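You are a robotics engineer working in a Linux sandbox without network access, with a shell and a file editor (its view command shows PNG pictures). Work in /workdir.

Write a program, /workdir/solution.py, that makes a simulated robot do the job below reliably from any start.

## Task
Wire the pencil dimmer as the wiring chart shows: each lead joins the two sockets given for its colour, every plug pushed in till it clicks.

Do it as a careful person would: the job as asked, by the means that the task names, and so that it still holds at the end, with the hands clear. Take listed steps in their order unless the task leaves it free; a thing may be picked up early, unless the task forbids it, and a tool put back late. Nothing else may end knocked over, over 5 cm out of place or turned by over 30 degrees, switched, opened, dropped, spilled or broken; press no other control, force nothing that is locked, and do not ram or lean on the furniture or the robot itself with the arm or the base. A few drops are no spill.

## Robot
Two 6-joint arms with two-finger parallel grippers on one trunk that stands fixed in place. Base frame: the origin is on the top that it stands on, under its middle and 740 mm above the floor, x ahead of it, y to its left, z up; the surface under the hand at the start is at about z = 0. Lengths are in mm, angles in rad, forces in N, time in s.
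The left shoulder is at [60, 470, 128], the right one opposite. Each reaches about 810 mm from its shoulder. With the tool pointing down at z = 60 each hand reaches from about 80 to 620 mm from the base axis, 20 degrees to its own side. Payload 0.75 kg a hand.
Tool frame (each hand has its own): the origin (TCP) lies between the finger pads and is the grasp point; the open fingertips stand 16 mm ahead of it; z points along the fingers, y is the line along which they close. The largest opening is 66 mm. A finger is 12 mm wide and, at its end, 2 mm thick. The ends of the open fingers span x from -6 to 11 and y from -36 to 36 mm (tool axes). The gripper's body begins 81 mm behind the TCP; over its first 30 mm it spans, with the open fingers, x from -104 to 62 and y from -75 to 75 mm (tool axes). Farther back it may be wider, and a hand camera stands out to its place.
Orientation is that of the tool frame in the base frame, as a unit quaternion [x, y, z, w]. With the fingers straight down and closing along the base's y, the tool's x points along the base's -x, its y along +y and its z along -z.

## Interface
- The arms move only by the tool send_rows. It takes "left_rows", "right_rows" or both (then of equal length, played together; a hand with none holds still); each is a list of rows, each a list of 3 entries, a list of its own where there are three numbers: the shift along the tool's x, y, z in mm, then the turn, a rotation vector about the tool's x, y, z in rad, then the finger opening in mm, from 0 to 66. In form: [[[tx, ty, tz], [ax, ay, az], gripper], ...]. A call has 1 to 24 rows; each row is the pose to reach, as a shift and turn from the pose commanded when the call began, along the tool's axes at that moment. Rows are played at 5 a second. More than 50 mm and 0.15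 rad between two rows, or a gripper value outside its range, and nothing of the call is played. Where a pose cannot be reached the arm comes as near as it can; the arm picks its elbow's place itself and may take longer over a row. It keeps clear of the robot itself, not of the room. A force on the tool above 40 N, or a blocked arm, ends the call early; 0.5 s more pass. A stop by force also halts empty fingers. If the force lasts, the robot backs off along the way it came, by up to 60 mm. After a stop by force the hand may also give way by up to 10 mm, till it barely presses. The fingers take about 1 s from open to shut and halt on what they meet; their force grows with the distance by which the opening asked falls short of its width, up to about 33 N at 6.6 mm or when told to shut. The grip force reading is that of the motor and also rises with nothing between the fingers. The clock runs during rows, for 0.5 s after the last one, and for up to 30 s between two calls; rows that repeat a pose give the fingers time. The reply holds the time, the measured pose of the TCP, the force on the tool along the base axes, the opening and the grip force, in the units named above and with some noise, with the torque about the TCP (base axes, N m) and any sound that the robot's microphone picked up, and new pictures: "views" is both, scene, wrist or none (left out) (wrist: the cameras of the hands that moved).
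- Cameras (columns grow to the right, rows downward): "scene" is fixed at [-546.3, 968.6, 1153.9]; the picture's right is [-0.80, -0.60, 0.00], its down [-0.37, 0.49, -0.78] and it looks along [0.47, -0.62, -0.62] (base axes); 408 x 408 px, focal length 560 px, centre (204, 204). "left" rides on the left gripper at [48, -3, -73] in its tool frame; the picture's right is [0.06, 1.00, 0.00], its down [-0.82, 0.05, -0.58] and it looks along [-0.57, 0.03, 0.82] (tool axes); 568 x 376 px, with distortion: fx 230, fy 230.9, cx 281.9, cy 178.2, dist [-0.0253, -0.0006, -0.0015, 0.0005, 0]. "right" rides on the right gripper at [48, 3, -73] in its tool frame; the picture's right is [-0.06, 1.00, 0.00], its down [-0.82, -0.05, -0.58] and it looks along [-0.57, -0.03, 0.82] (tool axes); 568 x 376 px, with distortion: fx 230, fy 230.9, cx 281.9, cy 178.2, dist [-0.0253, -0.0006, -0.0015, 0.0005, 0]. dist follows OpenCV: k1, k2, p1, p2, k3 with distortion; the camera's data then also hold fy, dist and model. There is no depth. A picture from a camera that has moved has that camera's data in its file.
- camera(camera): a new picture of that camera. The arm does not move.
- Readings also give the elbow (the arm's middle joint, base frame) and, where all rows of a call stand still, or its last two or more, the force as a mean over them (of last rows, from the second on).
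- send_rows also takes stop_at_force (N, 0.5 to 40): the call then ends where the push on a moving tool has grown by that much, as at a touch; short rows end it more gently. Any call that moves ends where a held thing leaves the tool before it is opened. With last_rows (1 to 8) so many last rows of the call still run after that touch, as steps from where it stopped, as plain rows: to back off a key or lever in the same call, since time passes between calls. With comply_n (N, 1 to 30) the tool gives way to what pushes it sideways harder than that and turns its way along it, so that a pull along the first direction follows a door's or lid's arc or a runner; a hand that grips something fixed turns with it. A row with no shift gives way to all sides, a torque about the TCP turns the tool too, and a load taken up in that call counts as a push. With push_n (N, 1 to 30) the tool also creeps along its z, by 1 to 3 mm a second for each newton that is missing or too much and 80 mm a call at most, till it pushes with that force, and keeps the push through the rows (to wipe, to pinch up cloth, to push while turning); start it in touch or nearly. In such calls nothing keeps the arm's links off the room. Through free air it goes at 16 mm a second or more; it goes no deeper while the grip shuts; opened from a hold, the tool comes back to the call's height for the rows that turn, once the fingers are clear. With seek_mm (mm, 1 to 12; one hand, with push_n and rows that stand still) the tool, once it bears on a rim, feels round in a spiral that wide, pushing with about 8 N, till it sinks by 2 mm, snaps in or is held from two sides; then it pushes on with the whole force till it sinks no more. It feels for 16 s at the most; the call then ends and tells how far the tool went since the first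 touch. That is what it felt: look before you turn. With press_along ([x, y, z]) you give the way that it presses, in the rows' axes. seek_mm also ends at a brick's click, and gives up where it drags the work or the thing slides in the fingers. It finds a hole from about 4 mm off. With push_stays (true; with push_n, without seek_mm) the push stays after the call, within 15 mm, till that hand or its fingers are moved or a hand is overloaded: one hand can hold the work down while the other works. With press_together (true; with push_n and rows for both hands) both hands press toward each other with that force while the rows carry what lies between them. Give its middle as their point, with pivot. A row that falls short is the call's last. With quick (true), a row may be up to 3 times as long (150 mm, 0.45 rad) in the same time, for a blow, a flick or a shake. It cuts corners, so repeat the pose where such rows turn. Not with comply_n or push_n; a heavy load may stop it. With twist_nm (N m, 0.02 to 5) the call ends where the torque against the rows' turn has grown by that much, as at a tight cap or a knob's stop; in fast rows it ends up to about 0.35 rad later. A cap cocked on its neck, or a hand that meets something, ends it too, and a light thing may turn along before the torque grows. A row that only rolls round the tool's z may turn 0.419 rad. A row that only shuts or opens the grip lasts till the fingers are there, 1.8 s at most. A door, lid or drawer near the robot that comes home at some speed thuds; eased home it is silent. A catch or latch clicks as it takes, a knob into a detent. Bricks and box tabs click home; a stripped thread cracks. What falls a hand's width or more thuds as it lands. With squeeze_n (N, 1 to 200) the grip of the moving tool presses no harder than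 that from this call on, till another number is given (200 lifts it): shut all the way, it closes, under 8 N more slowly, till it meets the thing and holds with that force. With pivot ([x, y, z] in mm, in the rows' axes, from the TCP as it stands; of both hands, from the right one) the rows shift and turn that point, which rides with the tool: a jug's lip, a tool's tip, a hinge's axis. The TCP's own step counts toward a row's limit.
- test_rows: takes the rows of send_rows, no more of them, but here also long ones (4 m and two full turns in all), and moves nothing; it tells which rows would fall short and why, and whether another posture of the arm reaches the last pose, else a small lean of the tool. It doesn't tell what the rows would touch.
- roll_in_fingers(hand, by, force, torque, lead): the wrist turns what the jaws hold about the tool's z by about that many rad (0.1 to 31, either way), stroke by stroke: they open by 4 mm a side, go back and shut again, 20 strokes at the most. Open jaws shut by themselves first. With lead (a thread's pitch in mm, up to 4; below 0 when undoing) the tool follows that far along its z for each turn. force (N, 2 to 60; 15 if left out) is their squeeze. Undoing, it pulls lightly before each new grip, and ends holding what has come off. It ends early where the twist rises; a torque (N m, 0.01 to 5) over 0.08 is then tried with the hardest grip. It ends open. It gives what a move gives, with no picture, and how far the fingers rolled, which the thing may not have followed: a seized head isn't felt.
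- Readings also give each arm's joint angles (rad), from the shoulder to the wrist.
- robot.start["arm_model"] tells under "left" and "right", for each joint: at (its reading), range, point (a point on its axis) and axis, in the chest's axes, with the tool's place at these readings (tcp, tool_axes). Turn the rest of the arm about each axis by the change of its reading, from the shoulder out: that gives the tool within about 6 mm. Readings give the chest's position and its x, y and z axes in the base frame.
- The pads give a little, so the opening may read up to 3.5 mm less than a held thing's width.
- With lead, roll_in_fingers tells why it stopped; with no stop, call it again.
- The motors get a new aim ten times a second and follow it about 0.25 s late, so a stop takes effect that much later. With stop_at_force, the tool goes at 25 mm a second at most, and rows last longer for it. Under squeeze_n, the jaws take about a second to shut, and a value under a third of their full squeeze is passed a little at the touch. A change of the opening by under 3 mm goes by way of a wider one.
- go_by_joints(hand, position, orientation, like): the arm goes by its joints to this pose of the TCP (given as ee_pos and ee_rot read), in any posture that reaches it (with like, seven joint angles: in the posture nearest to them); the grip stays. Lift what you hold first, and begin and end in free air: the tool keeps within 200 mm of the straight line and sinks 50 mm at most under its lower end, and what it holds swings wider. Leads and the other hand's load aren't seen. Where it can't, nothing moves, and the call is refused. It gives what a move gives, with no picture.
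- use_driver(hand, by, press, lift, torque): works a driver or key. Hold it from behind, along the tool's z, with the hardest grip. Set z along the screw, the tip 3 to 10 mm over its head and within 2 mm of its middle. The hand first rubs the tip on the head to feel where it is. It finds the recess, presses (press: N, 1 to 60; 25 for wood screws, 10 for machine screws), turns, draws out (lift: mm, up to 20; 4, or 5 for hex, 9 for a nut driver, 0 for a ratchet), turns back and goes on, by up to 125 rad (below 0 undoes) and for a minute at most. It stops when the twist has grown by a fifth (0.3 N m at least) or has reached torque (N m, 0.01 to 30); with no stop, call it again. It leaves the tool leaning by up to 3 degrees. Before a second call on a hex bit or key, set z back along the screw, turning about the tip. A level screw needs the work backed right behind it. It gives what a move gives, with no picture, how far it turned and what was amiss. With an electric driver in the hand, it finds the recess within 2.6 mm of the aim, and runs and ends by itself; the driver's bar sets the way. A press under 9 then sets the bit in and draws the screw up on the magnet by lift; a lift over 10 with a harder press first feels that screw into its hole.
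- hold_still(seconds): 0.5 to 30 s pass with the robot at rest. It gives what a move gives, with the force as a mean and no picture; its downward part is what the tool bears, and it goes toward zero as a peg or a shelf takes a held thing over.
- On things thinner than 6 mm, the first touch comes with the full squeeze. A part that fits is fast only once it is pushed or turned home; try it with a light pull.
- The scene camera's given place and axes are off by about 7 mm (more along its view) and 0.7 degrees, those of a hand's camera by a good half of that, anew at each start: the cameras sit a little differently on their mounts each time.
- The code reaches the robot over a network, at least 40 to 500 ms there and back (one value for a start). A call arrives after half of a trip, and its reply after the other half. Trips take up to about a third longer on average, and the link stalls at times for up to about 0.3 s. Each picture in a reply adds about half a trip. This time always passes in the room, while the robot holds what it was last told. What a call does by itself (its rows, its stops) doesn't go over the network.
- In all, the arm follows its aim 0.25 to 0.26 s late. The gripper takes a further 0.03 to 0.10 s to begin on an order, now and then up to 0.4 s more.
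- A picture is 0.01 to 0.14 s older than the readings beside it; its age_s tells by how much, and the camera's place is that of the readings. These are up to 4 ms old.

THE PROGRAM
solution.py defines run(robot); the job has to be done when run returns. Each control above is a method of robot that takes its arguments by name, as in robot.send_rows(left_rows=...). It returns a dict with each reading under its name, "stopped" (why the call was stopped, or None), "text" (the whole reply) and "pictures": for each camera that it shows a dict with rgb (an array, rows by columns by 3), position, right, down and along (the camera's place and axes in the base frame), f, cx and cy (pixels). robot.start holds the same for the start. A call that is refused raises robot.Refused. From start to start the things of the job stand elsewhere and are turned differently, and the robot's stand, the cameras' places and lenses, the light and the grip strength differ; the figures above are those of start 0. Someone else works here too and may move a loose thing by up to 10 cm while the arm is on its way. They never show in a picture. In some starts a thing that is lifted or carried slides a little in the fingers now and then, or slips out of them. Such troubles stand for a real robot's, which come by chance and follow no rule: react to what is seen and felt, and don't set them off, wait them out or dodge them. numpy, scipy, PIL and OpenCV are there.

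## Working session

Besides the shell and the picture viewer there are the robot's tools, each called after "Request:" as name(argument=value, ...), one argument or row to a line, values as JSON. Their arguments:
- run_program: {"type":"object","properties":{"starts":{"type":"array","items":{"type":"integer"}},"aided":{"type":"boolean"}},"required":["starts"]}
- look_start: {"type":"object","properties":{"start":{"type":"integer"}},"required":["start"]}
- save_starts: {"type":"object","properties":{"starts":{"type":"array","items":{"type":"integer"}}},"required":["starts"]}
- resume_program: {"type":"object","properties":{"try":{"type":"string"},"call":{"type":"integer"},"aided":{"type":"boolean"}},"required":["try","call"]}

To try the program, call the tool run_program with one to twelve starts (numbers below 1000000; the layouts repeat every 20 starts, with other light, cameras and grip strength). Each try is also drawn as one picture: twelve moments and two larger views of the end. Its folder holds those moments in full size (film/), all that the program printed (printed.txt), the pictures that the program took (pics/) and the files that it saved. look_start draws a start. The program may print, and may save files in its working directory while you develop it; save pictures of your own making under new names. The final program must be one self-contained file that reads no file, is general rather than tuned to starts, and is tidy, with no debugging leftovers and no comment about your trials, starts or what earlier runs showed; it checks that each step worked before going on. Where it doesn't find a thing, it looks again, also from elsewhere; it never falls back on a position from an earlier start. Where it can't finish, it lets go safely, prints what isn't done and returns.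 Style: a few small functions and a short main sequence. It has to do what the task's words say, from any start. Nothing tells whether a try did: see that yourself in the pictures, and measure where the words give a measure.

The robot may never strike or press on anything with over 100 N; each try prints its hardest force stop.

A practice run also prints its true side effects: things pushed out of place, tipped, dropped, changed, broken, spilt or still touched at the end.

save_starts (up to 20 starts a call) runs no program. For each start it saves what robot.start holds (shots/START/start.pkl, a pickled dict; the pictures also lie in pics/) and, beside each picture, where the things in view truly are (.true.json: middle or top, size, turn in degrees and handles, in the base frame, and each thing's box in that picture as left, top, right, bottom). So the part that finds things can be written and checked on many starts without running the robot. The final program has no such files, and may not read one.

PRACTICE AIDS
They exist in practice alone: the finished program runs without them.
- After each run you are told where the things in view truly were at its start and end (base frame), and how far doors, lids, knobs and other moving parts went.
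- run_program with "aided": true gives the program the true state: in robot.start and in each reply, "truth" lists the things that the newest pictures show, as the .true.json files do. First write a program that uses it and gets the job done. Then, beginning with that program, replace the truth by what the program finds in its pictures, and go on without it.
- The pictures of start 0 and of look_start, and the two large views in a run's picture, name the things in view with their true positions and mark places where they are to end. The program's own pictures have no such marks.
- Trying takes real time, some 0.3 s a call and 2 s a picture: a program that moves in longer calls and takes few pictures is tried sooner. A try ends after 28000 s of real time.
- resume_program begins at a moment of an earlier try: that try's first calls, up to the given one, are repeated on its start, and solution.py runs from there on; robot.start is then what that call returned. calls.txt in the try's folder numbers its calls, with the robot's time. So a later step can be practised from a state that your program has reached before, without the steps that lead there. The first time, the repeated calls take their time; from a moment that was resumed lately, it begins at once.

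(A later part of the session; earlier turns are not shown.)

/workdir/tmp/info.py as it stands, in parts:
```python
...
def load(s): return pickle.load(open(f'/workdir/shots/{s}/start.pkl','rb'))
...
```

View /workdir/tmp/charts.png

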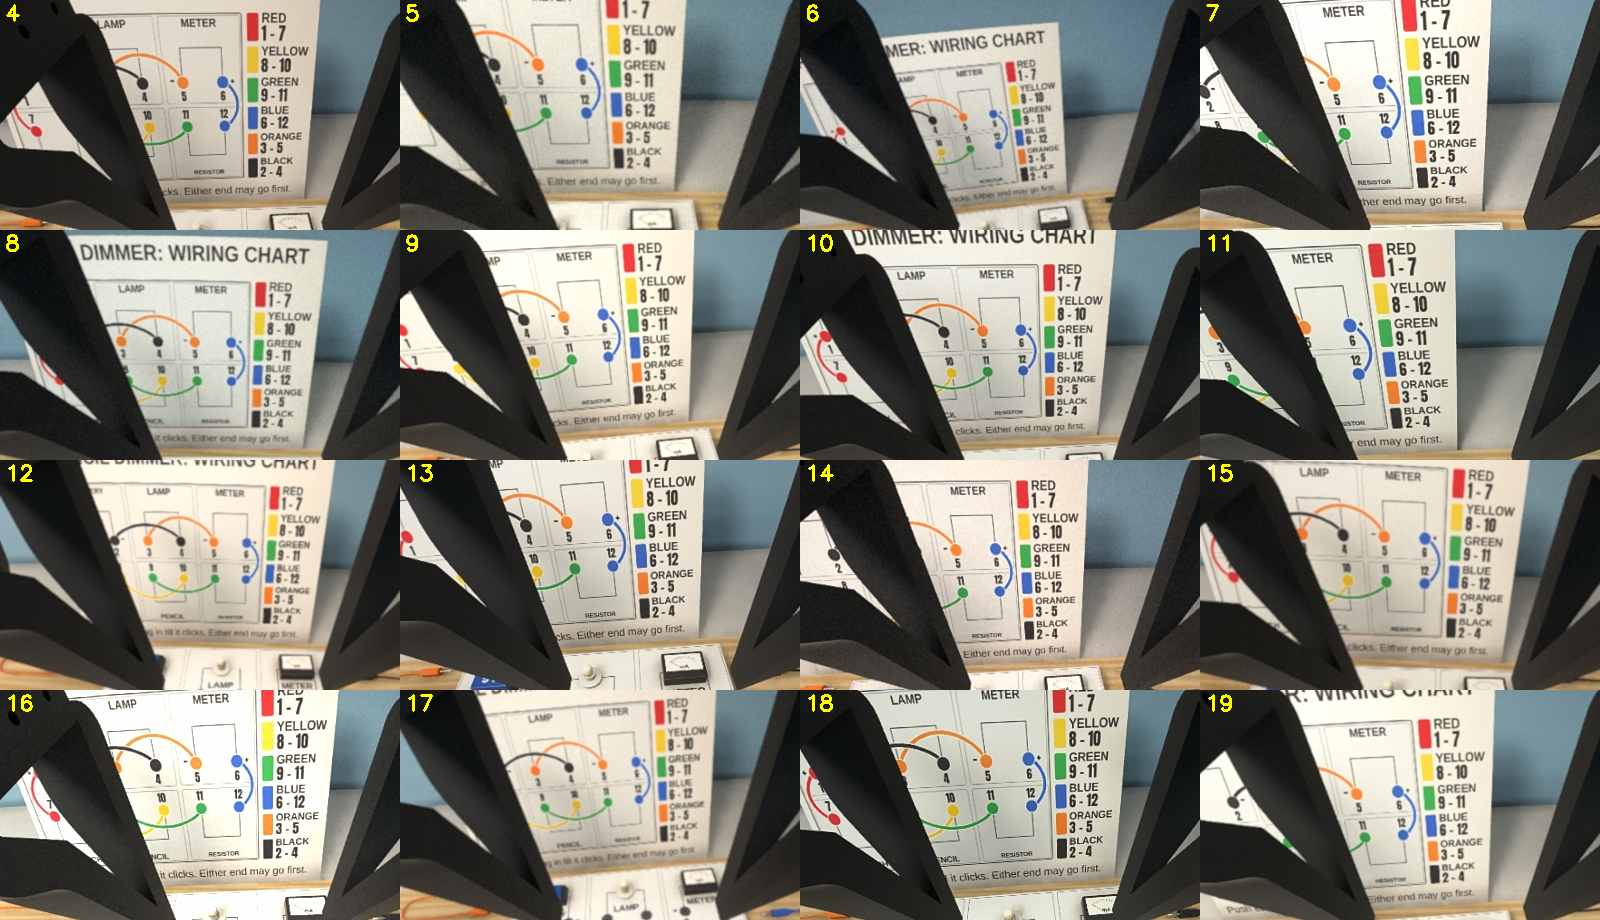

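```bash
cd /workdir && python3 - <<'E'
import json,glob,pickle
for s in range(20):
    for f in sorted(glob.glob(f'shots/{s}/pics/*.true.json')):
        t=[t for t in json.load(open(f))['things'] if 'panel' in t['name']]
        if t: print(s,f[-16:],t[0]); break
for s in range(20):
    d=pickle.load(open(f'shots/{s}/start.pkl','rb'))
    print(s,d['left_ee_pos'],d['right_ee_pos'],d['chest position'],d['arm_model']['left']['point'][1],d['arm_model']['right']['point'][1])
E
```

```text
16 0_left.true.json {'name': 'dimmer panel', 'centre': [335.0, -95.0, 38.0], 'size': [360.0, 240.0, 53.0], 'yaw': -90.0, 'tilt': 0, 'foot_top_z': [12.0, 65.0], 'box': [-24, -33, 245, 162]}
0 [340.9, 96.9, 229.7] [328.7, -132.5, 228.9] [0.2, -0.3, 128.1] [60.0, 470.0, 0.0] [60.0, -470.0, 0.0]
1 [326.8, 136.0, 229.7] [329.1, -131.5, 229.5] [0.0, 0.1, 128.0] [60.0, 470.0, 0.0] [60.0, -470.0, 0.0]
2 [341.3, 95.1, 229.0] [323.4, -144.6, 275.2] [0.1, -0.1, 128.1] [60.0, 470.0, 0.0] [60.0, -470.0, 0.0]
3 [326.7, 137.8, 229.9] [316.6, -159.1, 229.8] [-0.1, -0.1, 127.9] [60.0, 470.0, 0.0] [60.0, -470.0, 0.0]
4 [329.9, 129.4, 230.0] [318.2, -155.1, 229.9] [-0.1, -0.0, 127.8] [60.0, 470.0, 0.0] [60.0, -470.0, 0.0]
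5 [298.2, 191.8, 295.5] [324.4, -142.4, 229.7] [-0.0, -0.0, 128.0] [60.0, 470.0, 0.0] [60.0, -470.0, 0.0]
6 [351.8, 48.5, 228.8] [268.0, -232.0, 331.4] [0.0, -0.1, 127.9] [60.0, 470.0, 0.0] [60.0, -470.0, 0.0]
7 [335.7, 114.2, 229.4] [361.3, -211.0, 229.9] [-0.2, 0.0, 128.1] [60.0, 470.0, 0.0] [60.0, -470.0, 0.0]
8 [330.5, 127.8, 229.5] [322.2, -148.6, 282.0] [0.0, -0.2, 128.0] [60.0, 470.0, 0.0] [60.0, -470.0, 0.0]
9 [331.2, 125.6, 229.6] [319.0, -154.0, 257.5] [0.2, -0.0, 128.0] [60.0, 470.0, 0.0] [60.0, -470.0, 0.0]
10 [335.9, 113.7, 267.2] [326.0, -138.0, 269.4] [-0.1, -0.1, 128.0] [60.0, 470.0, 0.0] [60.0, -470.0, 0.0]
11 [346.2, 75.1, 228.2] [365.5, -279.3, 231.3] [-0.0, 0.1, 128.1] [60.0, 470.0, 0.0] [60.0, -470.0, 0.0]
12 [339.9, 99.9, 229.0] [263.9, -120.7, 286.5] [-0.1, 0.1, 128.0] [60.0, 470.0, 0.0] [60.0, -470.0, 0.0]
13 [342.2, 92.6, 229.0] [310.9, -170.6, 229.9] [-0.1, -0.1, 128.1] [60.0, 470.0, 0.0] [60.0, -470.0, 0.0]
14 [336.1, 113.7, 228.7] [309.2, -172.7, 258.5] [-0.1, 0.1, 128.2] [60.0, 470.0, 0.0] [60.0, -470.0, 0.0]
15 [340.2, 100.6, 228.7] [316.9, -157.5, 230.0] [0.1, 0.2, 128.0] [60.0, 470.0, 0.0] [60.0, -470.0, 0.0]
16 [333.4, 118.3, 229.1] [323.3, -144.4, 229.9] [0.1, 0.1, 128.0] [60.0, 470.0, 0.0] [60.0, -470.0, 0.0]
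17 [326.8, 137.9, 230.3] [266.4, -115.4, 282.0] [-0.0, 0.1, 128.0] [60.0, 470.0, 0.0] [60.0, -470.0, 0.0]
18 [340.4, 97.1, 229.3] [328.8, -131.1, 229.3] [-0.1, -0.1, 128.0] [60.0, 470.0, 0.0] [60.0, -470.0, 0.0]
19 [351.6, 47.0, 228.0] [349.8, -229.4, 256.1] [-0.1, -0.0, 128.1] [60.0, 470.0, 0.0] [60.0, -470.0, 0.0]
```

```bash
cd /workdir && cat > tmp/kin.py <<'E'
import numpy as np,pickle
from scipy.spatial.transform import Rotation as Rot
np.set_printoptions(precision=3,suppress=True,linewidth=200)
d=pickle.load(open('/workdir/shots/0/start.pkl','rb'))
def fk(model,q):
    P=np.array(model['point'],float)+[0,0,128];A=np.array(model['axis'],float)
    R=np.eye(3);t=np.zeros(3);pts=[];axs=[]
    for i in range(7):
        p=R@P[i]+t;a=R@A[i];pts.append(p);axs.append(a)
        if i==2: continue
        r=Rot.from_rotvec(a/np.linalg.norm(a)*(q[i]-model['at'][i])).as_matrix()
        R=r@R;t=r@(t-p)+p
    return R@(np.array(model['tcp'])+[0,0,128])+t,R@np.array(model['tool_axes']).T,np.array(pts),np.array(axs)
if __name__=='__main__':
  for h in('left','right'):
    for x in fk(d['arm_model'][h],np.zeros(7)): print(x)
E
python3 tmp/kin.py
```

```text
[119.441 470.025 927.826]
[[ 1.     0.001 -0.001]
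 [-0.001  1.     0.   ]
 [ 0.001 -0.     1.   ]]
[[ 60.    470.     80.   ]
 [ 60.    470.    128.   ]
 [ 60.    470.    128.   ]
 [119.546 469.988 428.02 ]
 [119.525 469.964 628.042]
 [119.508 469.982 728.014]
 [119.477 469.973 832.82 ]]
[[ 0.  0. -1.]
 [-0.  1.  0.]
 [ 0.  0.  0.]
 [-0.  1. -0.]
 [-0.  0. -1.]
 [-0.  1. -0.]
 [ 0. -0. -1.]]
[ 119.42  -470.033  927.715]
[[ 1.    -0.001 -0.001]
 [ 0.001  1.     0.   ]
 [ 0.001 -0.     1.   ]]
[[  60.    -470.      80.   ]
 [  60.    -470.     128.   ]
 [  60.    -470.     128.   ]
 [ 119.545 -470.045  427.999]
 [ 119.543 -470.012  627.967]
 [ 119.496 -469.964  727.994]
 [ 119.502 -470.058  832.706]]
[[ 0.  0.  1.]
 [-0.  1.  0.]
 [ 0.  0.  0.]
 [-0.  1. -0.]
 [ 0. -0.  1.]
 [ 0.  1. -0.]
 [ 0.  0.  1.]]
```

```bash
cd /workdir && mkdir -p dev && cat > dev/base.py <<'E'
import pickle
import numpy as np
import cv2
from scipy.spatial.transform import Rotation as Rot
np.set_printoptions(precision=2, suppress=True, linewidth=200)
LOG = []

def unit(v):
    v = np.asarray(v, float)
    return v / np.linalg.norm(v)

def rotm(v):
    return Rot.from_rotvec(v).as_matrix()

def rotv(m):
    return Rot.from_matrix(m).as_rotvec()

def leaning(az, tilt):
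    """tool z leans toward azimuth az (deg) by tilt (deg) from straight down; +x is behind"""
    a, t = np.radians(az), np.radians(tilt)
    h = np.array([np.cos(a), np.sin(a), 0]); dn = np.array([0, 0, -1.])
    z = np.sin(t) * h + np.cos(t) * dn
    x = -np.cos(t) * h + np.sin(t) * dn
    return np.column_stack([x, np.cross(z, x), z])

class Arm:
    def __init__(s, robot, side):
        s.robot, s.side = robot, side
        s.take(robot.start)
        s.grip = min(66., round(s.width + 0.2))
        s.cp, s.cR = s.p.copy(), s.R.copy()
    def take(s, r, tag=''):
        s.r = r
        s.p = np.array(r[s.side + '_ee_pos'], float)
        s.R = Rot.from_quat(r[s.side + '_ee_rot']).as_matrix()
        s.q = np.array(r[s.side + '_joint angles'])
        s.F = np.array(r[s.side + '_force'])
        s.width = r[s.side + '_grip_width']
    def go(s, p=None, R=None, grip=None, step=40, turn=0.14, hold=0, tag='', views=None, **kw):
        p = s.cp if p is None else np.array(p, float)
        R = s.cR if R is None else R
        if grip is not None: s.grip = grip
        while True:
            d = s.cR.T @ (p - s.cp); w = rotv(s.cR.T @ R)
            n = max(1, int(np.ceil(max(np.linalg.norm(d) / step, np.linalg.norm(w) / turn))))
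            m = min(n, 24 - hold)
            rows = [[(d * k / n).tolist(), (w * k / n).tolist(), float(s.grip)] for k in range(1, m + 1)]
            k2 = dict(kw)
            if m == n:
                rows += [rows[-1]] * hold
                if views: k2['views'] = views
            r = s.robot.send_rows(**{s.side + '_rows': rows}, **k2)
            s.cp = s.cp + s.cR @ (d * m / n); s.cR = s.cR @ rotm(w * m / n)
            s.take(r)
            if r['stopped']:
                print('STOPPED', r['stopped']); s.cp, s.cR = s.p.copy(), s.R.copy(); break
            if m == n: break
        print(tag, s.side, 't', r['time_s'], 'p', s.p, 'err', s.p - s.cp, np.degrees(rotv(s.R @ s.cR.T)), 'F', s.F, 'w', s.width, 'q', s.q)
        LOG.append(dict(tag=tag, side=s.side, cp=s.cp.copy(), cR=s.cR.copy(), r=r))
        return r
    def look(s, tag='', cam=None):
        r = s.robot.camera(camera=cam or s.side)
        LOG.append(dict(tag=tag, side=s.side, cp=s.cp.copy(), cR=s.cR.copy(), r=r))
        return r

def save():
    pickle.dump(LOG, open('log.pkl', 'wb'))
E
cat > dev/e1.py <<'E'
def run(robot):
    L, R = Arm(robot, 'left'), Arm(robot, 'right')
    try:
        for g in (40, 24, 12, 0):
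            R.go(grip=g, hold=3, views='wrist', tag=f'g{g}')
        print(R.r['text']); print(R.r.keys())
        r = R.look('cam'); print(r['text']); print(r.keys())
        L.go([335, 170, 130], leaning(-90, 20), views='wrist', tag='Lplugs')
        R.go([335, -95, 150], leaning(0, -30), grip=66, views='wrist', tag='panel')
        R.go([335, -95, 110], leaning(0, -30), views='wrist', tag='panel2')
        R.go([335, -95, 110], leaning(0, 0), views='wrist', tag='panel3')
        R.go([250, -95, 80], leaning(0, 20), views='wrist', tag='panel4')
        R.go([335, -340, 130], leaning(90, 0), views='wrist', tag='Rplugs')
        R.go([335, -340, 60], leaning(90, 0), views='wrist', tag='Rplugs2')
        R.go([335, -340, 50], leaning(0, -20), views='wrist', tag='Rplugs3')
        R.go([300, -50, 200], leaning(90, 0), tag='side')
        L.go([300, 50, 230], leaning(-90, 55), views='both', tag='side1')
        R.go([300, -50, 200], leaning(0, 0), tag='side')
        L.look('side2')
        R.go([300, -50, 200], leaning(0, 0), grip=12, tag='side')
        L.go([300, 20, 200], leaning(-90, 55), views='both', tag='side3')
        R.go([300, -50, 200], leaning(90, 0), grip=12, tag='side')
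        L.look('side4')
    finally:
        save()
E
cat dev/base.py dev/e1.py > solution.py
```

```text
(no output)
```

Request:
run_program(
  starts=[0],
  aided=true,
)

```text
start 0: the program ran to its end; ended at 38 s after 21 calls; force stops 0; side effects: none; picture: runs/003_start0/film.png
truly, at the start (base frame, mm): red patch lead middle [237.0, 240.0, 15.0]; red banana plug middle [216.0, 146.0, 18.0], turned 178.0 degrees; red banana plug middle [258.0, 146.0, 18.0], turned 178.0 degrees; yellow patch lead middle [237.0, -430.0, 15.0]; yellow banana plug middle [216.0, -336.0, 18.0], turned 178.0 degrees; yellow banana plug middle [258.0, -336.0, 18.0], turned 178.0 degrees; green patch lead middle [335.0, 240.0, 15.0]; green banana plug middle [314.0, 146.0, 18.0], turned 178.0 degrees; green banana plug middle [356.0, 146.0, 18.0], turned 178.0 degrees; blue patch lead middle [335.0, -430.0, 15.0]; blue banana plug middle [314.0, -336.0, 18.0], turned 178.0 degrees; blue banana plug middle [356.0, -336.0, 18.0], turned 178.0 degrees; orange patch lead middle [433.0, 240.0, 15.0]; orange banana plug middle [412.0, 146.0, 18.0], turned 178.0 degrees; orange banana plug middle [454.0, 146.0, 18.0], turned 178.0 degrees; black patch lead middle [433.0, -430.0, 15.0]
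truly, at the end (base frame, mm): red patch lead middle [237.0, 240.0, 15.0]; red banana plug middle [216.0, 146.0, 18.0], turned 178.0 degrees; red banana plug middle [258.0, 146.0, 18.0], turned 178.0 degrees; yellow patch lead middle [237.0, -430.0, 15.0]; yellow banana plug middle [216.0, -336.0, 18.0], turned 178.0 degrees; yellow banana plug middle [258.0, -336.0, 18.0], turned 178.0 degrees; green patch lead middle [335.0, 240.0, 15.0]; green banana plug middle [314.0, 146.0, 18.0], turned 178.0 degrees; green banana plug middle [356.0, 146.0, 18.0], turned 178.0 degrees; blue patch lead middle [335.0, -430.0, 15.0]; blue banana plug middle [314.0, -336.0, 18.0], turned 178.0 degrees; blue banana plug middle [356.0, -336.0, 18.0], turned 178.0 degrees; orange patch lead middle [433.0, 240.0, 15.0]; black patch lead middle [433.0, -430.0, 15.0]; black banana plug middle [412.0, -336.0, 18.0], turned 178.0 degrees; black banana plug middle [454.0, -336.0, 18.0], turned 178.0 degrees
angles', 'left_elbow', 'right_ee_pos', 'right_ee_rot', 'right_force', 'right_mean force', 'right_wrist_torque', 'right_grip_width', 'right_gripper_force', 'right_joint angles', 'right_elbow', "right joints allow a turn about the tool's z of", 'chest position', 'chest axes', 'truth', 'pictures'])
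taken
dict_keys(['stopped', 'text', 'taken', 'truth', 'pictures'])
Lplugs left t 10.5 p [335.3 169.4 124.3] err [ 0.3 -0.6 -5.7] [ 0.46  0.8  -0.14] F [11.  -9.5  0.5] w 65.9 q [ 0.7   0.08  0.    1.86  0.32  1.01 -1.02]
panel right t 12.1 p [333.1 -97.5 153.5] err [-1.9 -2.5  3.5] [-0.06 -0.71 -0.22] F [-17.3 -16.3  -6.6] w 65.5 q [0.79 0.63 0.   0.96 0.38 1.9  0.85]
panel2 right t 13.0 p [336.  -93.6 118.3] err [1.  1.4 8.3] [ 0.72 -0.57  0.04] F [3.3 4.1 5.1] w 65.5 q [0.79 0.66 0.   1.03 0.37 1.81 0.81]
panel3 right t 14.6 p [336.1 -94.5 101.1] err [ 1.1  0.5 -8.9] [-0.92  1.15  0.11] F [11.6 15.   0.8] w 65.5 q [0.93 0.43 0.   1.39 0.01 1.34 0.93]
panel4 right t 15.9 p [251.9 -95.7  73.8] err [ 1.9 -0.7 -6.2] [-0.98  0.55 -0.4 ] F [ 4.6 14.5 -1.1] w 65.5 q [ 1.25  0.26  0.    1.81 -0.39  1.02  1.45]
Rplugs right t 19.1 p [ 333.  -339.3  125.7] err [-2.   0.7 -4.3] [ 0.16  0.81 -0.32] F [-3.8 -0.9 -7.8] w 65.5 q [ 0.44 -0.11  0.    2.05  0.01  1.22 -1.13]
Rplugs2 right t 20.3 p [ 338.1 -338.1   67.4] err [3.1 1.9 7.4] [ 0.73 -0.73  0.  ] F [2.  0.4 5.7] w 65.5 q [ 0.44 -0.02  0.    2.17  0.01  0.98 -1.14]
Rplugs3 right t 23.5 p [ 333.7 -338.2   51.2] err [-1.3  1.8  1.2] [ 0.66 -0.19  0.46] F [-11.3  -3.9  -0.7] w 65.5 q [0.36 0.2  0.   1.97 0.13 1.29 0.29]
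side right t 26.7 p [299.  -53.7 202.6] err [-1.  -3.7  2.6] [ 0.24  0.08 -0.49] F [-10.  -18.   -8.1] w 65.5 q [ 1.05  0.44  0.    1.04  0.    1.66 -0.51]
side1 left t 28.4 p [301.4  53.5 216.2] err [  1.4   3.5 -13.8] [1.47 0.83 0.02] F [ 4.6 -3.5 -4.6] w 65.9 q [ 0.81  0.02  0.    1.86  0.96  0.75 -1.31]
side right t 31.6 p [299.2 -52.2 203.5] err [-0.8 -2.2  3.5] [ 0.11 -0.34  0.69] F [-5.  -8.2 -1.4] w 65.5 q [ 1.05  0.44  0.    1.03 -0.    1.67  1.04]
side right t 33.3 p [299.4 -52.  203.5] err [-0.6 -2.   3.5] [ 0.23 -0.34  0.23] F [-5.4 -6.9 -1. ] w 12.1 q [ 1.05  0.44  0.    1.03 -0.    1.67  1.05]
side3 left t 34.4 p [298.8  24.9 203. ] err [-1.2  4.9  3. ] [ 0.09 -0.18  0.  ] F [-7.8 10.7 -1.6] w 65.9 q [ 0.87  0.09  0.    1.83  1.02  0.67 -1.36]
side right t 37.6 p [299.7 -51.6 202.1] err [-0.3 -1.6  2.1] [-0.08 -0.08 -0.49] F [-3.9 -6.5 -1.8] w 12.1 q [ 1.05  0.45  0.    1.02 -0.    1.67 -0.51]
```

```bash
cd /workdir; ls runs/003_start0 runs/003_start0/pics; head -c 3500 runs/003_start0/printed.txt; cat runs/003_start0/calls.txt | head -8
cat > dev/show.py <<'E'
import sys,pickle,cv2,numpy as np,glob
def loadlog(run):
    return pickle.load(open(glob.glob(f'/workdir/runs/{int(run):03d}_*/log.pkl')[0],'rb'))
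def grid(ims,cols,out):
    h=max(i.shape[0] for i in ims);w=max(i.shape[1] for i in ims)
    ims=[cv2.copyMakeBorder(i,0,h-i.shape[0],0,w-i.shape[1],0) for i in ims]
    while len(ims)%cols: ims.append(np.zeros_like(ims[0]))
    cv2.imwrite(out,np.vstack([np.hstack(ims[i:i+cols]) for i in range(0,len(ims),cols)])[...,::-1])
if __name__=='__main__':
    L=loadlog(sys.argv[1]); cols=int(sys.argv[2]); tags=sys.argv[3:]
    ims=[]
    for i,e in enumerate(L):
        if tags and not any(e['tag'].startswith(t) or t==str(i) for t in tags): continue
        for c,p in e['r'].get('pictures',{}).items():
            im=p['rgb'].copy() if c=='scene' else p['rgb'][::-1,::-1].copy()
            cv2.putText(im,f"{i} {e['tag']} {c}",(5,15),0,0.5,(0,255,255),1); ims.append(im)
    grid(ims,cols,'/workdir/tmp/v.png'); print(len(ims))
E
python3 dev/show.py 3 3 g12 g0 Lplugs panel Rplugs
```

```text
runs/003_start0:
calls.txt
film
film.png
log.pkl
pics
printed.txt
solution.py

runs/003_start0/pics:
000_left.json
000_left.png
000_right.json
000_right.png
000_scene.json
000_scene.png
001_right.json
001_right.png
002_right.json
002_right.png
003_right.json
003_right.png
005_right.json
005_right.png
006_right.json
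006_right.png
007_left.json
007_left.png
009_right.json
009_right.png
010_right.json
010_right.png
011_right.json
011_right.png
012_right.json
012_right.png
014_right.json
014_right.png
015_right.json
015_right.png
016_right.json
016_right.png
019_left.json
019_left.png
019_scene.json
019_scene.png
021_left.json
021_left.png
023_left.json
023_left.png
023_scene.json
023_scene.png
025_left.json
025_left.png
g40 right t 1.9 p [ 328.4 -132.5  229. ] err [-0.3  0.   0.1] [-0.    0.11 -0.  ] F [-3.5 -3.8 -2.6] w 40.2 q [0.9  0.26 0.   1.22 0.   1.68 0.9 ]
g24 right t 3.6 p [ 328.9 -132.5  228.9] err [0.2 0.  0. ] [0. 0. 0.] F [1.6 2.1 0.9] w 24.2 q [0.9  0.26 0.   1.22 0.   1.67 0.9 ]
g12 right t 5.4 p [ 328.6 -132.5  228.8] err [-0.1  0.  -0.1] [0. 0. 0.] F [0.9 1.5 1. ] w 12.1 q [0.9  0.26 0.   1.22 0.   1.67 0.9 ]
g0 right t 7.1 p [ 328.3 -132.6  229.1] err [-0.4 -0.1  0.2] [ 0.    0.23 -0.  ] F [-6.8 -7.7 -7.3] w 0.0 q [0.9  0.26 0.   1.22 0.   1.68 0.9 ]
time_s: 7.1
left_ee_pos: [341.1, 97.0, 229.1]
left_ee_rot: [0.001, 1.0, 0.004, -0.003]
left_force: [3.6, -5.0, 2.9]
left_mean force: [3.72, -5.21, 3.31]
left_wrist_torque: [0.21, 0.15, 0.02]
left_grip_width: 65.9
left_gripper_force: 0.1
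left_joint angles: [0.925, 0.407, 0.0, 1.002, 0.002, 1.745, 0.923]
left_elbow: [164.0, 332.0, 380.0]
right_ee_pos: [328.3, -132.6, 229.1]
right_ee_rot: [0.0, 1.0, -0.006, -0.006]
right_force: [-6.8, -7.7, -7.3]
right_mean force: [-5.24, -6.06, -5.33]
right_wrist_torque: [0.19, -0.32, 0.01]
right_grip_width: 0.0
right_gripper_force: 25.7
right_joint angles: [0.899, 0.264, 0.0, 1.218, 0.002, 1.676, 0.897]
right_elbow: [143.8, -364.1, 402.0]
right joints allow a turn about the tool's z of: [2.094, -3.84]
chest position: [0.2, -0.3, 128.1]
chest axes: [[1.0, 0.0, 0.0], [0.0, 1.0, 0.0], [0.0, 0.0, 1.0]]
dict_keys(['stopped', 'text', 'time_s', 'left_ee_pos', 'left_ee_rot', 'left_force', 'left_mean force', 'left_wrist_torque', 'left_grip_width', 'left_gripper_force', 'left_joint angles', 'left_elbow', 'right_ee_pos', 'right_ee_rot', 'right_force', 'right_mean force', 'right_wrist_torque', 'right_grip_width', 'right_gripper_force', 'right_joint angles', 'right_elbow', "right joints allow a turn about the tool's z of", 'chest position', 'chest axes', 'truth', 'pictures'])
taken
dict_keys(['stopped', 'text', 'taken', 'truth', 'pictures'])
Lplugs left t 10.5 p [335.3 169.4 124.3] err [ 0.3 -0.6 -5.7] [ 0.46  0.8  -0.14] F [11.  -9.5  0.5] w 65.9 q [ 0.7   0.08  0.    1.86  0.32  1.01 -1.02]
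panel right t 12.1 p [333.1 -97.5 153.5] err [-1.9 -2.5  3.5] [-0.06 -0.71 -0.22] F [-17.3 -16.3  -6.6] w 65.5 q [0.79 0.63 0.   0.96 0.38 1.9  0.85]
panel2 right t 13.0 p [336.  -93.6 118.3] err [1.  1.4 8.3] [ 0.72 -0.57  0.04] F [3.3 4.1 5.1] w 65.5 q [0.79 0.66 0.   1.03 0.37 1.81 0.81]
panel3 right t 14.6 p [336.1 -94.5 101.1] err [ 1.1  0.5 -8.9] [-0.92  1.15  0.11] F [11.6 15.   0.8] w 65.5 q [0.93 0.43 0.   1.39 0.01 1.34 0.93]
panel4 right t 15.9 p [251.9 -95.7  73.8] err [ 1.9 -0.7 -6.2] [-0.98  0.55 -0.4 ] F [ 4.6 14.5 -1.1] w 65.5 q [ 1.25  0.26  0.    1.81 -0.39  1.02  1.45]
Rplugs right t 19.1 p [ 333.  -339.3  125.7] err [-2.   0.7 -4.3] [ 0.16  0.81 -0.32] F [-3.8 -0.9 -7.8] w 65.5 q [ 0.44 -0.11  0.    2.05  0.01  1.22 -1.13]
Rplugs2 right t 20.3 p [ 338.1 -338.1   67.4] err [3.1 1.9 7.4] [ 0.73 -0.73  0.  ] F [2.  0.4 5.7] w 65.5 q [ 0.44 -0.02  0.    2.17  0.01  0.98 -1.14]
Rplugs3 right t 23.5 p [ 333.7 -338.2   51.2] err [-1.3  1.8  1.2] [ 0.66 -0.19  0.46] F [-11.3  -3.9  -0.7] w 65.5 q [0.36 0.2  0.   1.97 0.13 1.29 0.29]
side right t 26.7 p [299.  -53.7 202.6] err [-1.  -3.7  2.6] [ 0.24  0.08 -0.49] F [-10.  -18.   -8.1] w 65.5 q [ 1.05  0.44  0.    1.04  0.    1.66 -0.51]
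side1 left t 28.4 p [301.4  53.5 216.2] err [  1.4   3.5 -13.8] [1.47 0.83 0.02] F [ 4.6 -3.5 -4.6] w 65.9 q [ 0.81  0.02  0.    1.86  0.96  0.75 -1.31]
side right t 31.6 p [299.2 -52.2 1 1.9 s send_rows
2 3.6 s send_rows
3 5.4 s send_rows
4 7.1 s send_rows
5 7.4 s camera
6 10.5 s send_rows
7 12.1 s send_rows
8 13.0 s send_rows
10
```

View /workdir/tmp/v.png

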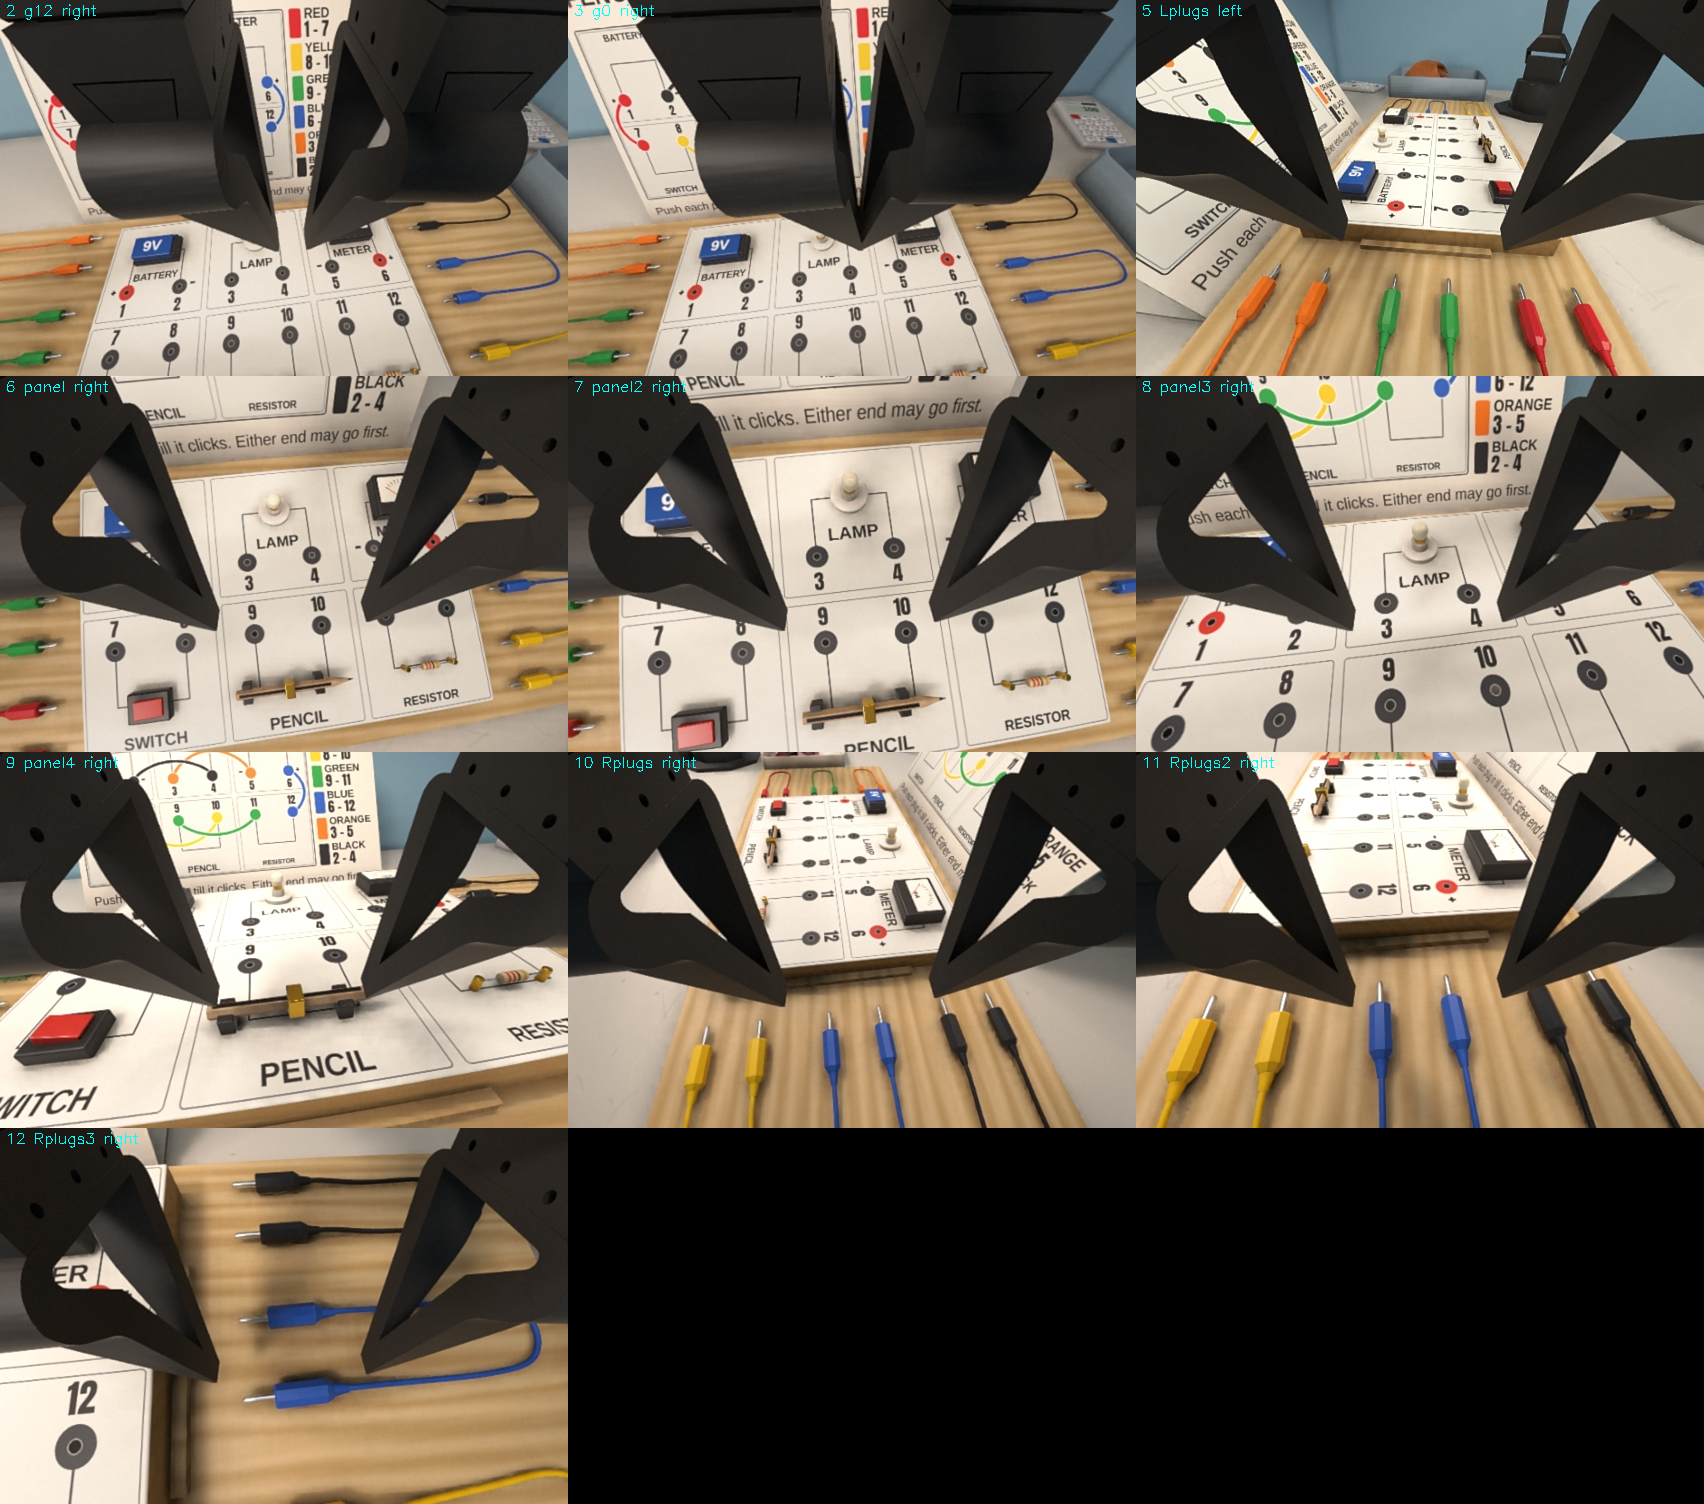

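```bash
cd /workdir && python3 dev/show.py 3 3 side; python3 - <<'E'
import sys; sys.path.insert(0,'dev')
from show import *
L=loadlog(3)
for t in L[6]['r']['truth']:
    if 'panel' in t['name'] or 'blue' in t['name']: print(t)
print({t['name'] for e in L for t in e['r'].get('truth',[])})
E
```

```text
6
{'name': 'blue patch lead', 'centre': [335.0, -430.0, 15.0], 'corners': [[314.0, -363.0, 18.0], [319.0, -481.0, 14.0], [351.0, -481.0, 14.0], [356.0, -363.0, 18.0]], 'top_z': 18.0}
{'name': 'blue banana plug', 'centre': [314.0, -336.0, 18.0], 'size': [12.0, 12.0, 51.0], 'yaw': 178.0, 'tilt': 90, 'foot_top_z': [12.0, 24.0]}
{'name': 'blue banana plug', 'centre': [356.0, -336.0, 18.0], 'size': [12.0, 12.0, 51.0], 'yaw': 178.0, 'tilt': 90, 'foot_top_z': [12.0, 24.0]}
{'black patch lead', 'orange banana plug', 'green banana plug', 'yellow banana plug', 'red patch lead', 'black banana plug', 'red banana plug', 'orange patch lead', 'blue patch lead', 'dimmer panel', 'yellow patch lead', 'blue banana plug', 'green patch lead'}
```

View /workdir/tmp/v.png

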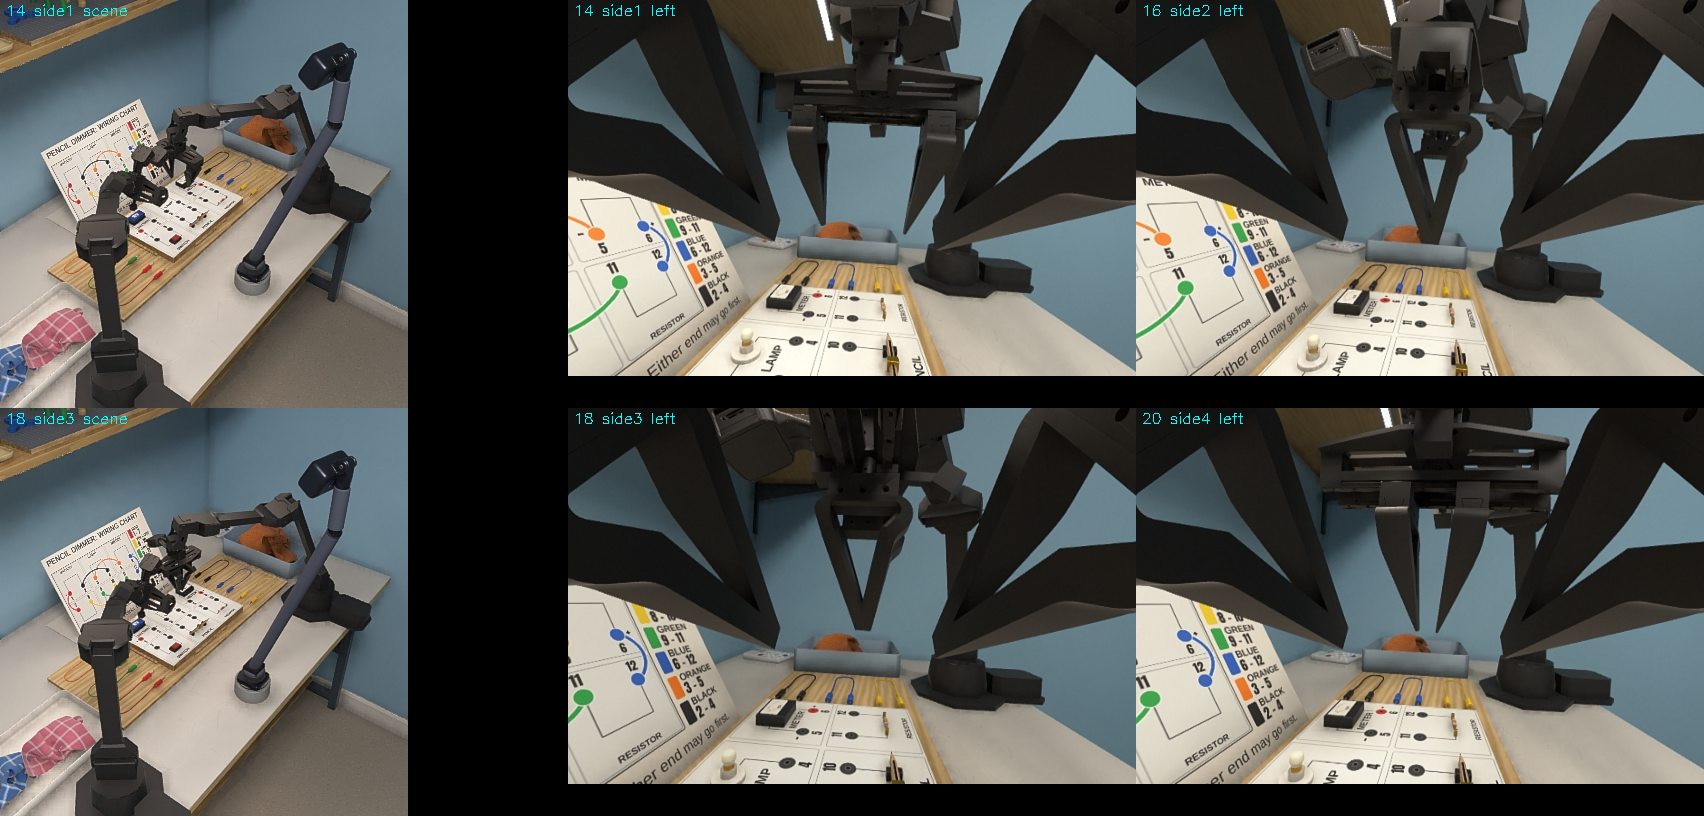

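```bash
cd /workdir && cat > dev/geo1.py <<'E'
import sys; sys.path.insert(0,'dev')
from show import *
from base import *
from scipy.optimize import least_squares
L=loadlog(3)
def K(p): return np.array([[p['f'],0,p['cx']],[0,p['fy'],p['cy']],[0,0,1]])
def blobs(p):
    im=p['rgb'].astype(np.float32); g=im[...,1]
    bg=cv2.morphologyEx(cv2.GaussianBlur(g,(0,0),1),cv2.MORPH_CLOSE,np.ones((45,45)))
    m=(g/bg<0.62).astype(np.uint8)
    cs,_=cv2.findContours(m,cv2.RETR_EXTERNAL,cv2.CHAIN_APPROX_NONE)
    m2=np.zeros_like(m)
    cs,_=cv2.findContours(m,cv2.RETR_LIST,cv2.CHAIN_APPROX_NONE)
    for c in cs:
        if cv2.contourArea(c)<120: cv2.drawContours(m,[c],-1,1,-1)
    m=cv2.morphologyEx(m,cv2.MORPH_OPEN,cv2.getStructuringElement(cv2.MORPH_ELLIPSE,(5,5)))
    cs,_=cv2.findContours(m,cv2.RETR_LIST,cv2.CHAIN_APPROX_NONE)
    out=[]
    for c in cs:
        a=cv2.contourArea(c)
        if 20<a<2500:
            e=cv2.fitEllipse(c)
            if abs(a/(np.pi*e[1][0]*e[1][1]/4)-1)<0.06:
                M=cv2.moments(c);out.append((M['m10']/a*np.sign(M['m00']),M['m01']/a*np.sign(M['m00']),e[1][1]+1))
    return np.array(out)
def socks(r,c1=30,c2=90,c3=150): return np.array([[335+x,-95+y,36] for x in (r,-r) for y in (c3,c2,c1,-c1,-c2,-c3)],float)
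obs=[]
for i in (2,6,7,8,10,11):
    p=L[i]['r']['pictures']['right']; b=blobs(p)
    Rc=np.array([p['right'],p['down'],p['along']]); rv=cv2.Rodrigues(Rc)[0]; tv=-Rc@p['position']
    uv=cv2.projectPoints(socks(33),rv,tv,K(p),p['dist'])[0][:,0]
    best=max(((np.sum(np.exp(-np.linalg.norm(uv[:,None]+d-b[None,:,:2],axis=2).min(1)**2/100))-np.linalg.norm(d)/100,tuple(d)) for u in uv for d in b[:,:2]-u))
    D=np.linalg.norm(uv[:,None]+best[1]-b[None,:,:2],axis=2); ok=D.min(1)<9
    print(i,best,ok.sum())
    obs.append((p,np.where(ok)[0],b[D.argmin(1)[ok]],np.r_[rv.ravel(),tv],i))
def res(x):
    S=socks(x[0],x[1],x[2],150);o=[]
    for k,(p,idx,b,_,i) in enumerate(obs):
        v=x[3+6*k:9+6*k]
        o.append((cv2.projectPoints(S[idx],v[:3],v[3:],K(p),p['dist'])[0][:,0]-b[:,:2]).ravel())
    return np.concatenate(o)
s=least_squares(res,np.r_[33,30,90,np.concatenate([o[3] for o in obs])],loss='soft_l1',f_scale=0.3)
print(s.x[:3],np.std(s.fun),np.median(abs(s.fun)))
ims=[]
for k,(p,idx,b,v0,i) in enumerate(obs):
    v=s.x[3+6*k:9+6*k];Rc=cv2.Rodrigues(v[:3])[0];R0=cv2.Rodrigues(v0[:3])[0]
    print(i,-Rc.T@v[3:]-p['position'],np.degrees(rotv(Rc.T@R0)))
    if i in(6,11):
      for z in ((36,18) if i==6 else (18,)):
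        X,Y=np.mgrid[470:190:-.4,200:-400:-.4]
        uv=cv2.projectPoints(np.stack([X,Y,X*0+z],-1).reshape(-1,3),v[:3],v[3:],K(p),p['dist'])[0].reshape(*X.shape,2).astype(np.float32)
        im=cv2.remap(p['rgb'],uv,None,cv2.INTER_CUBIC)
        f=lambda x,y:(int((200-y)/.4),int((470-x)/.4))
        if z==36: cv2.rectangle(im,f(455,85),f(215,-275),(255,0,255),1)
        else:
            for x in (216,258,314,356,412,454):
                for y in (146.4,-336.4): cv2.rectangle(im,f(x+6,y+25.5),f(x-6,y-25.5),(255,0,255),1)
        ims.append(im)
grid([ims[0],ims[2]],1,'tmp/v.png')
E
python3 dev/geo1.py
```

```text
2 (np.float64(6.577609124220576), (np.float64(46.960289779967354), np.float64(-11.55735580252271))) 8
6 (np.float64(4.8630990420951985), (np.float64(60.96948228528305), np.float64(-9.182655186192832))) 6
7 (np.float64(4.000146237643726), (np.float64(72.57174507067177), np.float64(-8.48690494551353))) 5
8 (np.float64(2.5325749289596007), (np.float64(-11.383880471961277), np.float64(-8.475984338094719))) 3
10 (np.float64(6.308714447320268), (np.float64(8.93420495243754), np.float64(-9.507483796136853))) 7
11 (np.float64(6.293711585650398), (np.float64(8.700589070873491), np.float64(-12.385075548001339))) 7
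[32.09 29.93 90.04] 2.274136006755857 0.04740801148975038
2 [ -3.65 -51.32   6.15] [ 0.99 -1.67 -3.98]
6 [ -3.03 -49.8    3.9 ] [-1.61 -2.09 -3.54]
7 [ -1.48 -50.44   4.04] [-1.51 -1.59 -3.78]
8 [-3.78 -6.64  8.58] [ 2.9  -1.86  3.9 ]
10 [-8.99  3.5   6.16] [ 0.56 -1.55 -3.87]
11 [-8.35  2.74  6.98] [ 0.73 -1.46 -3.66]
```

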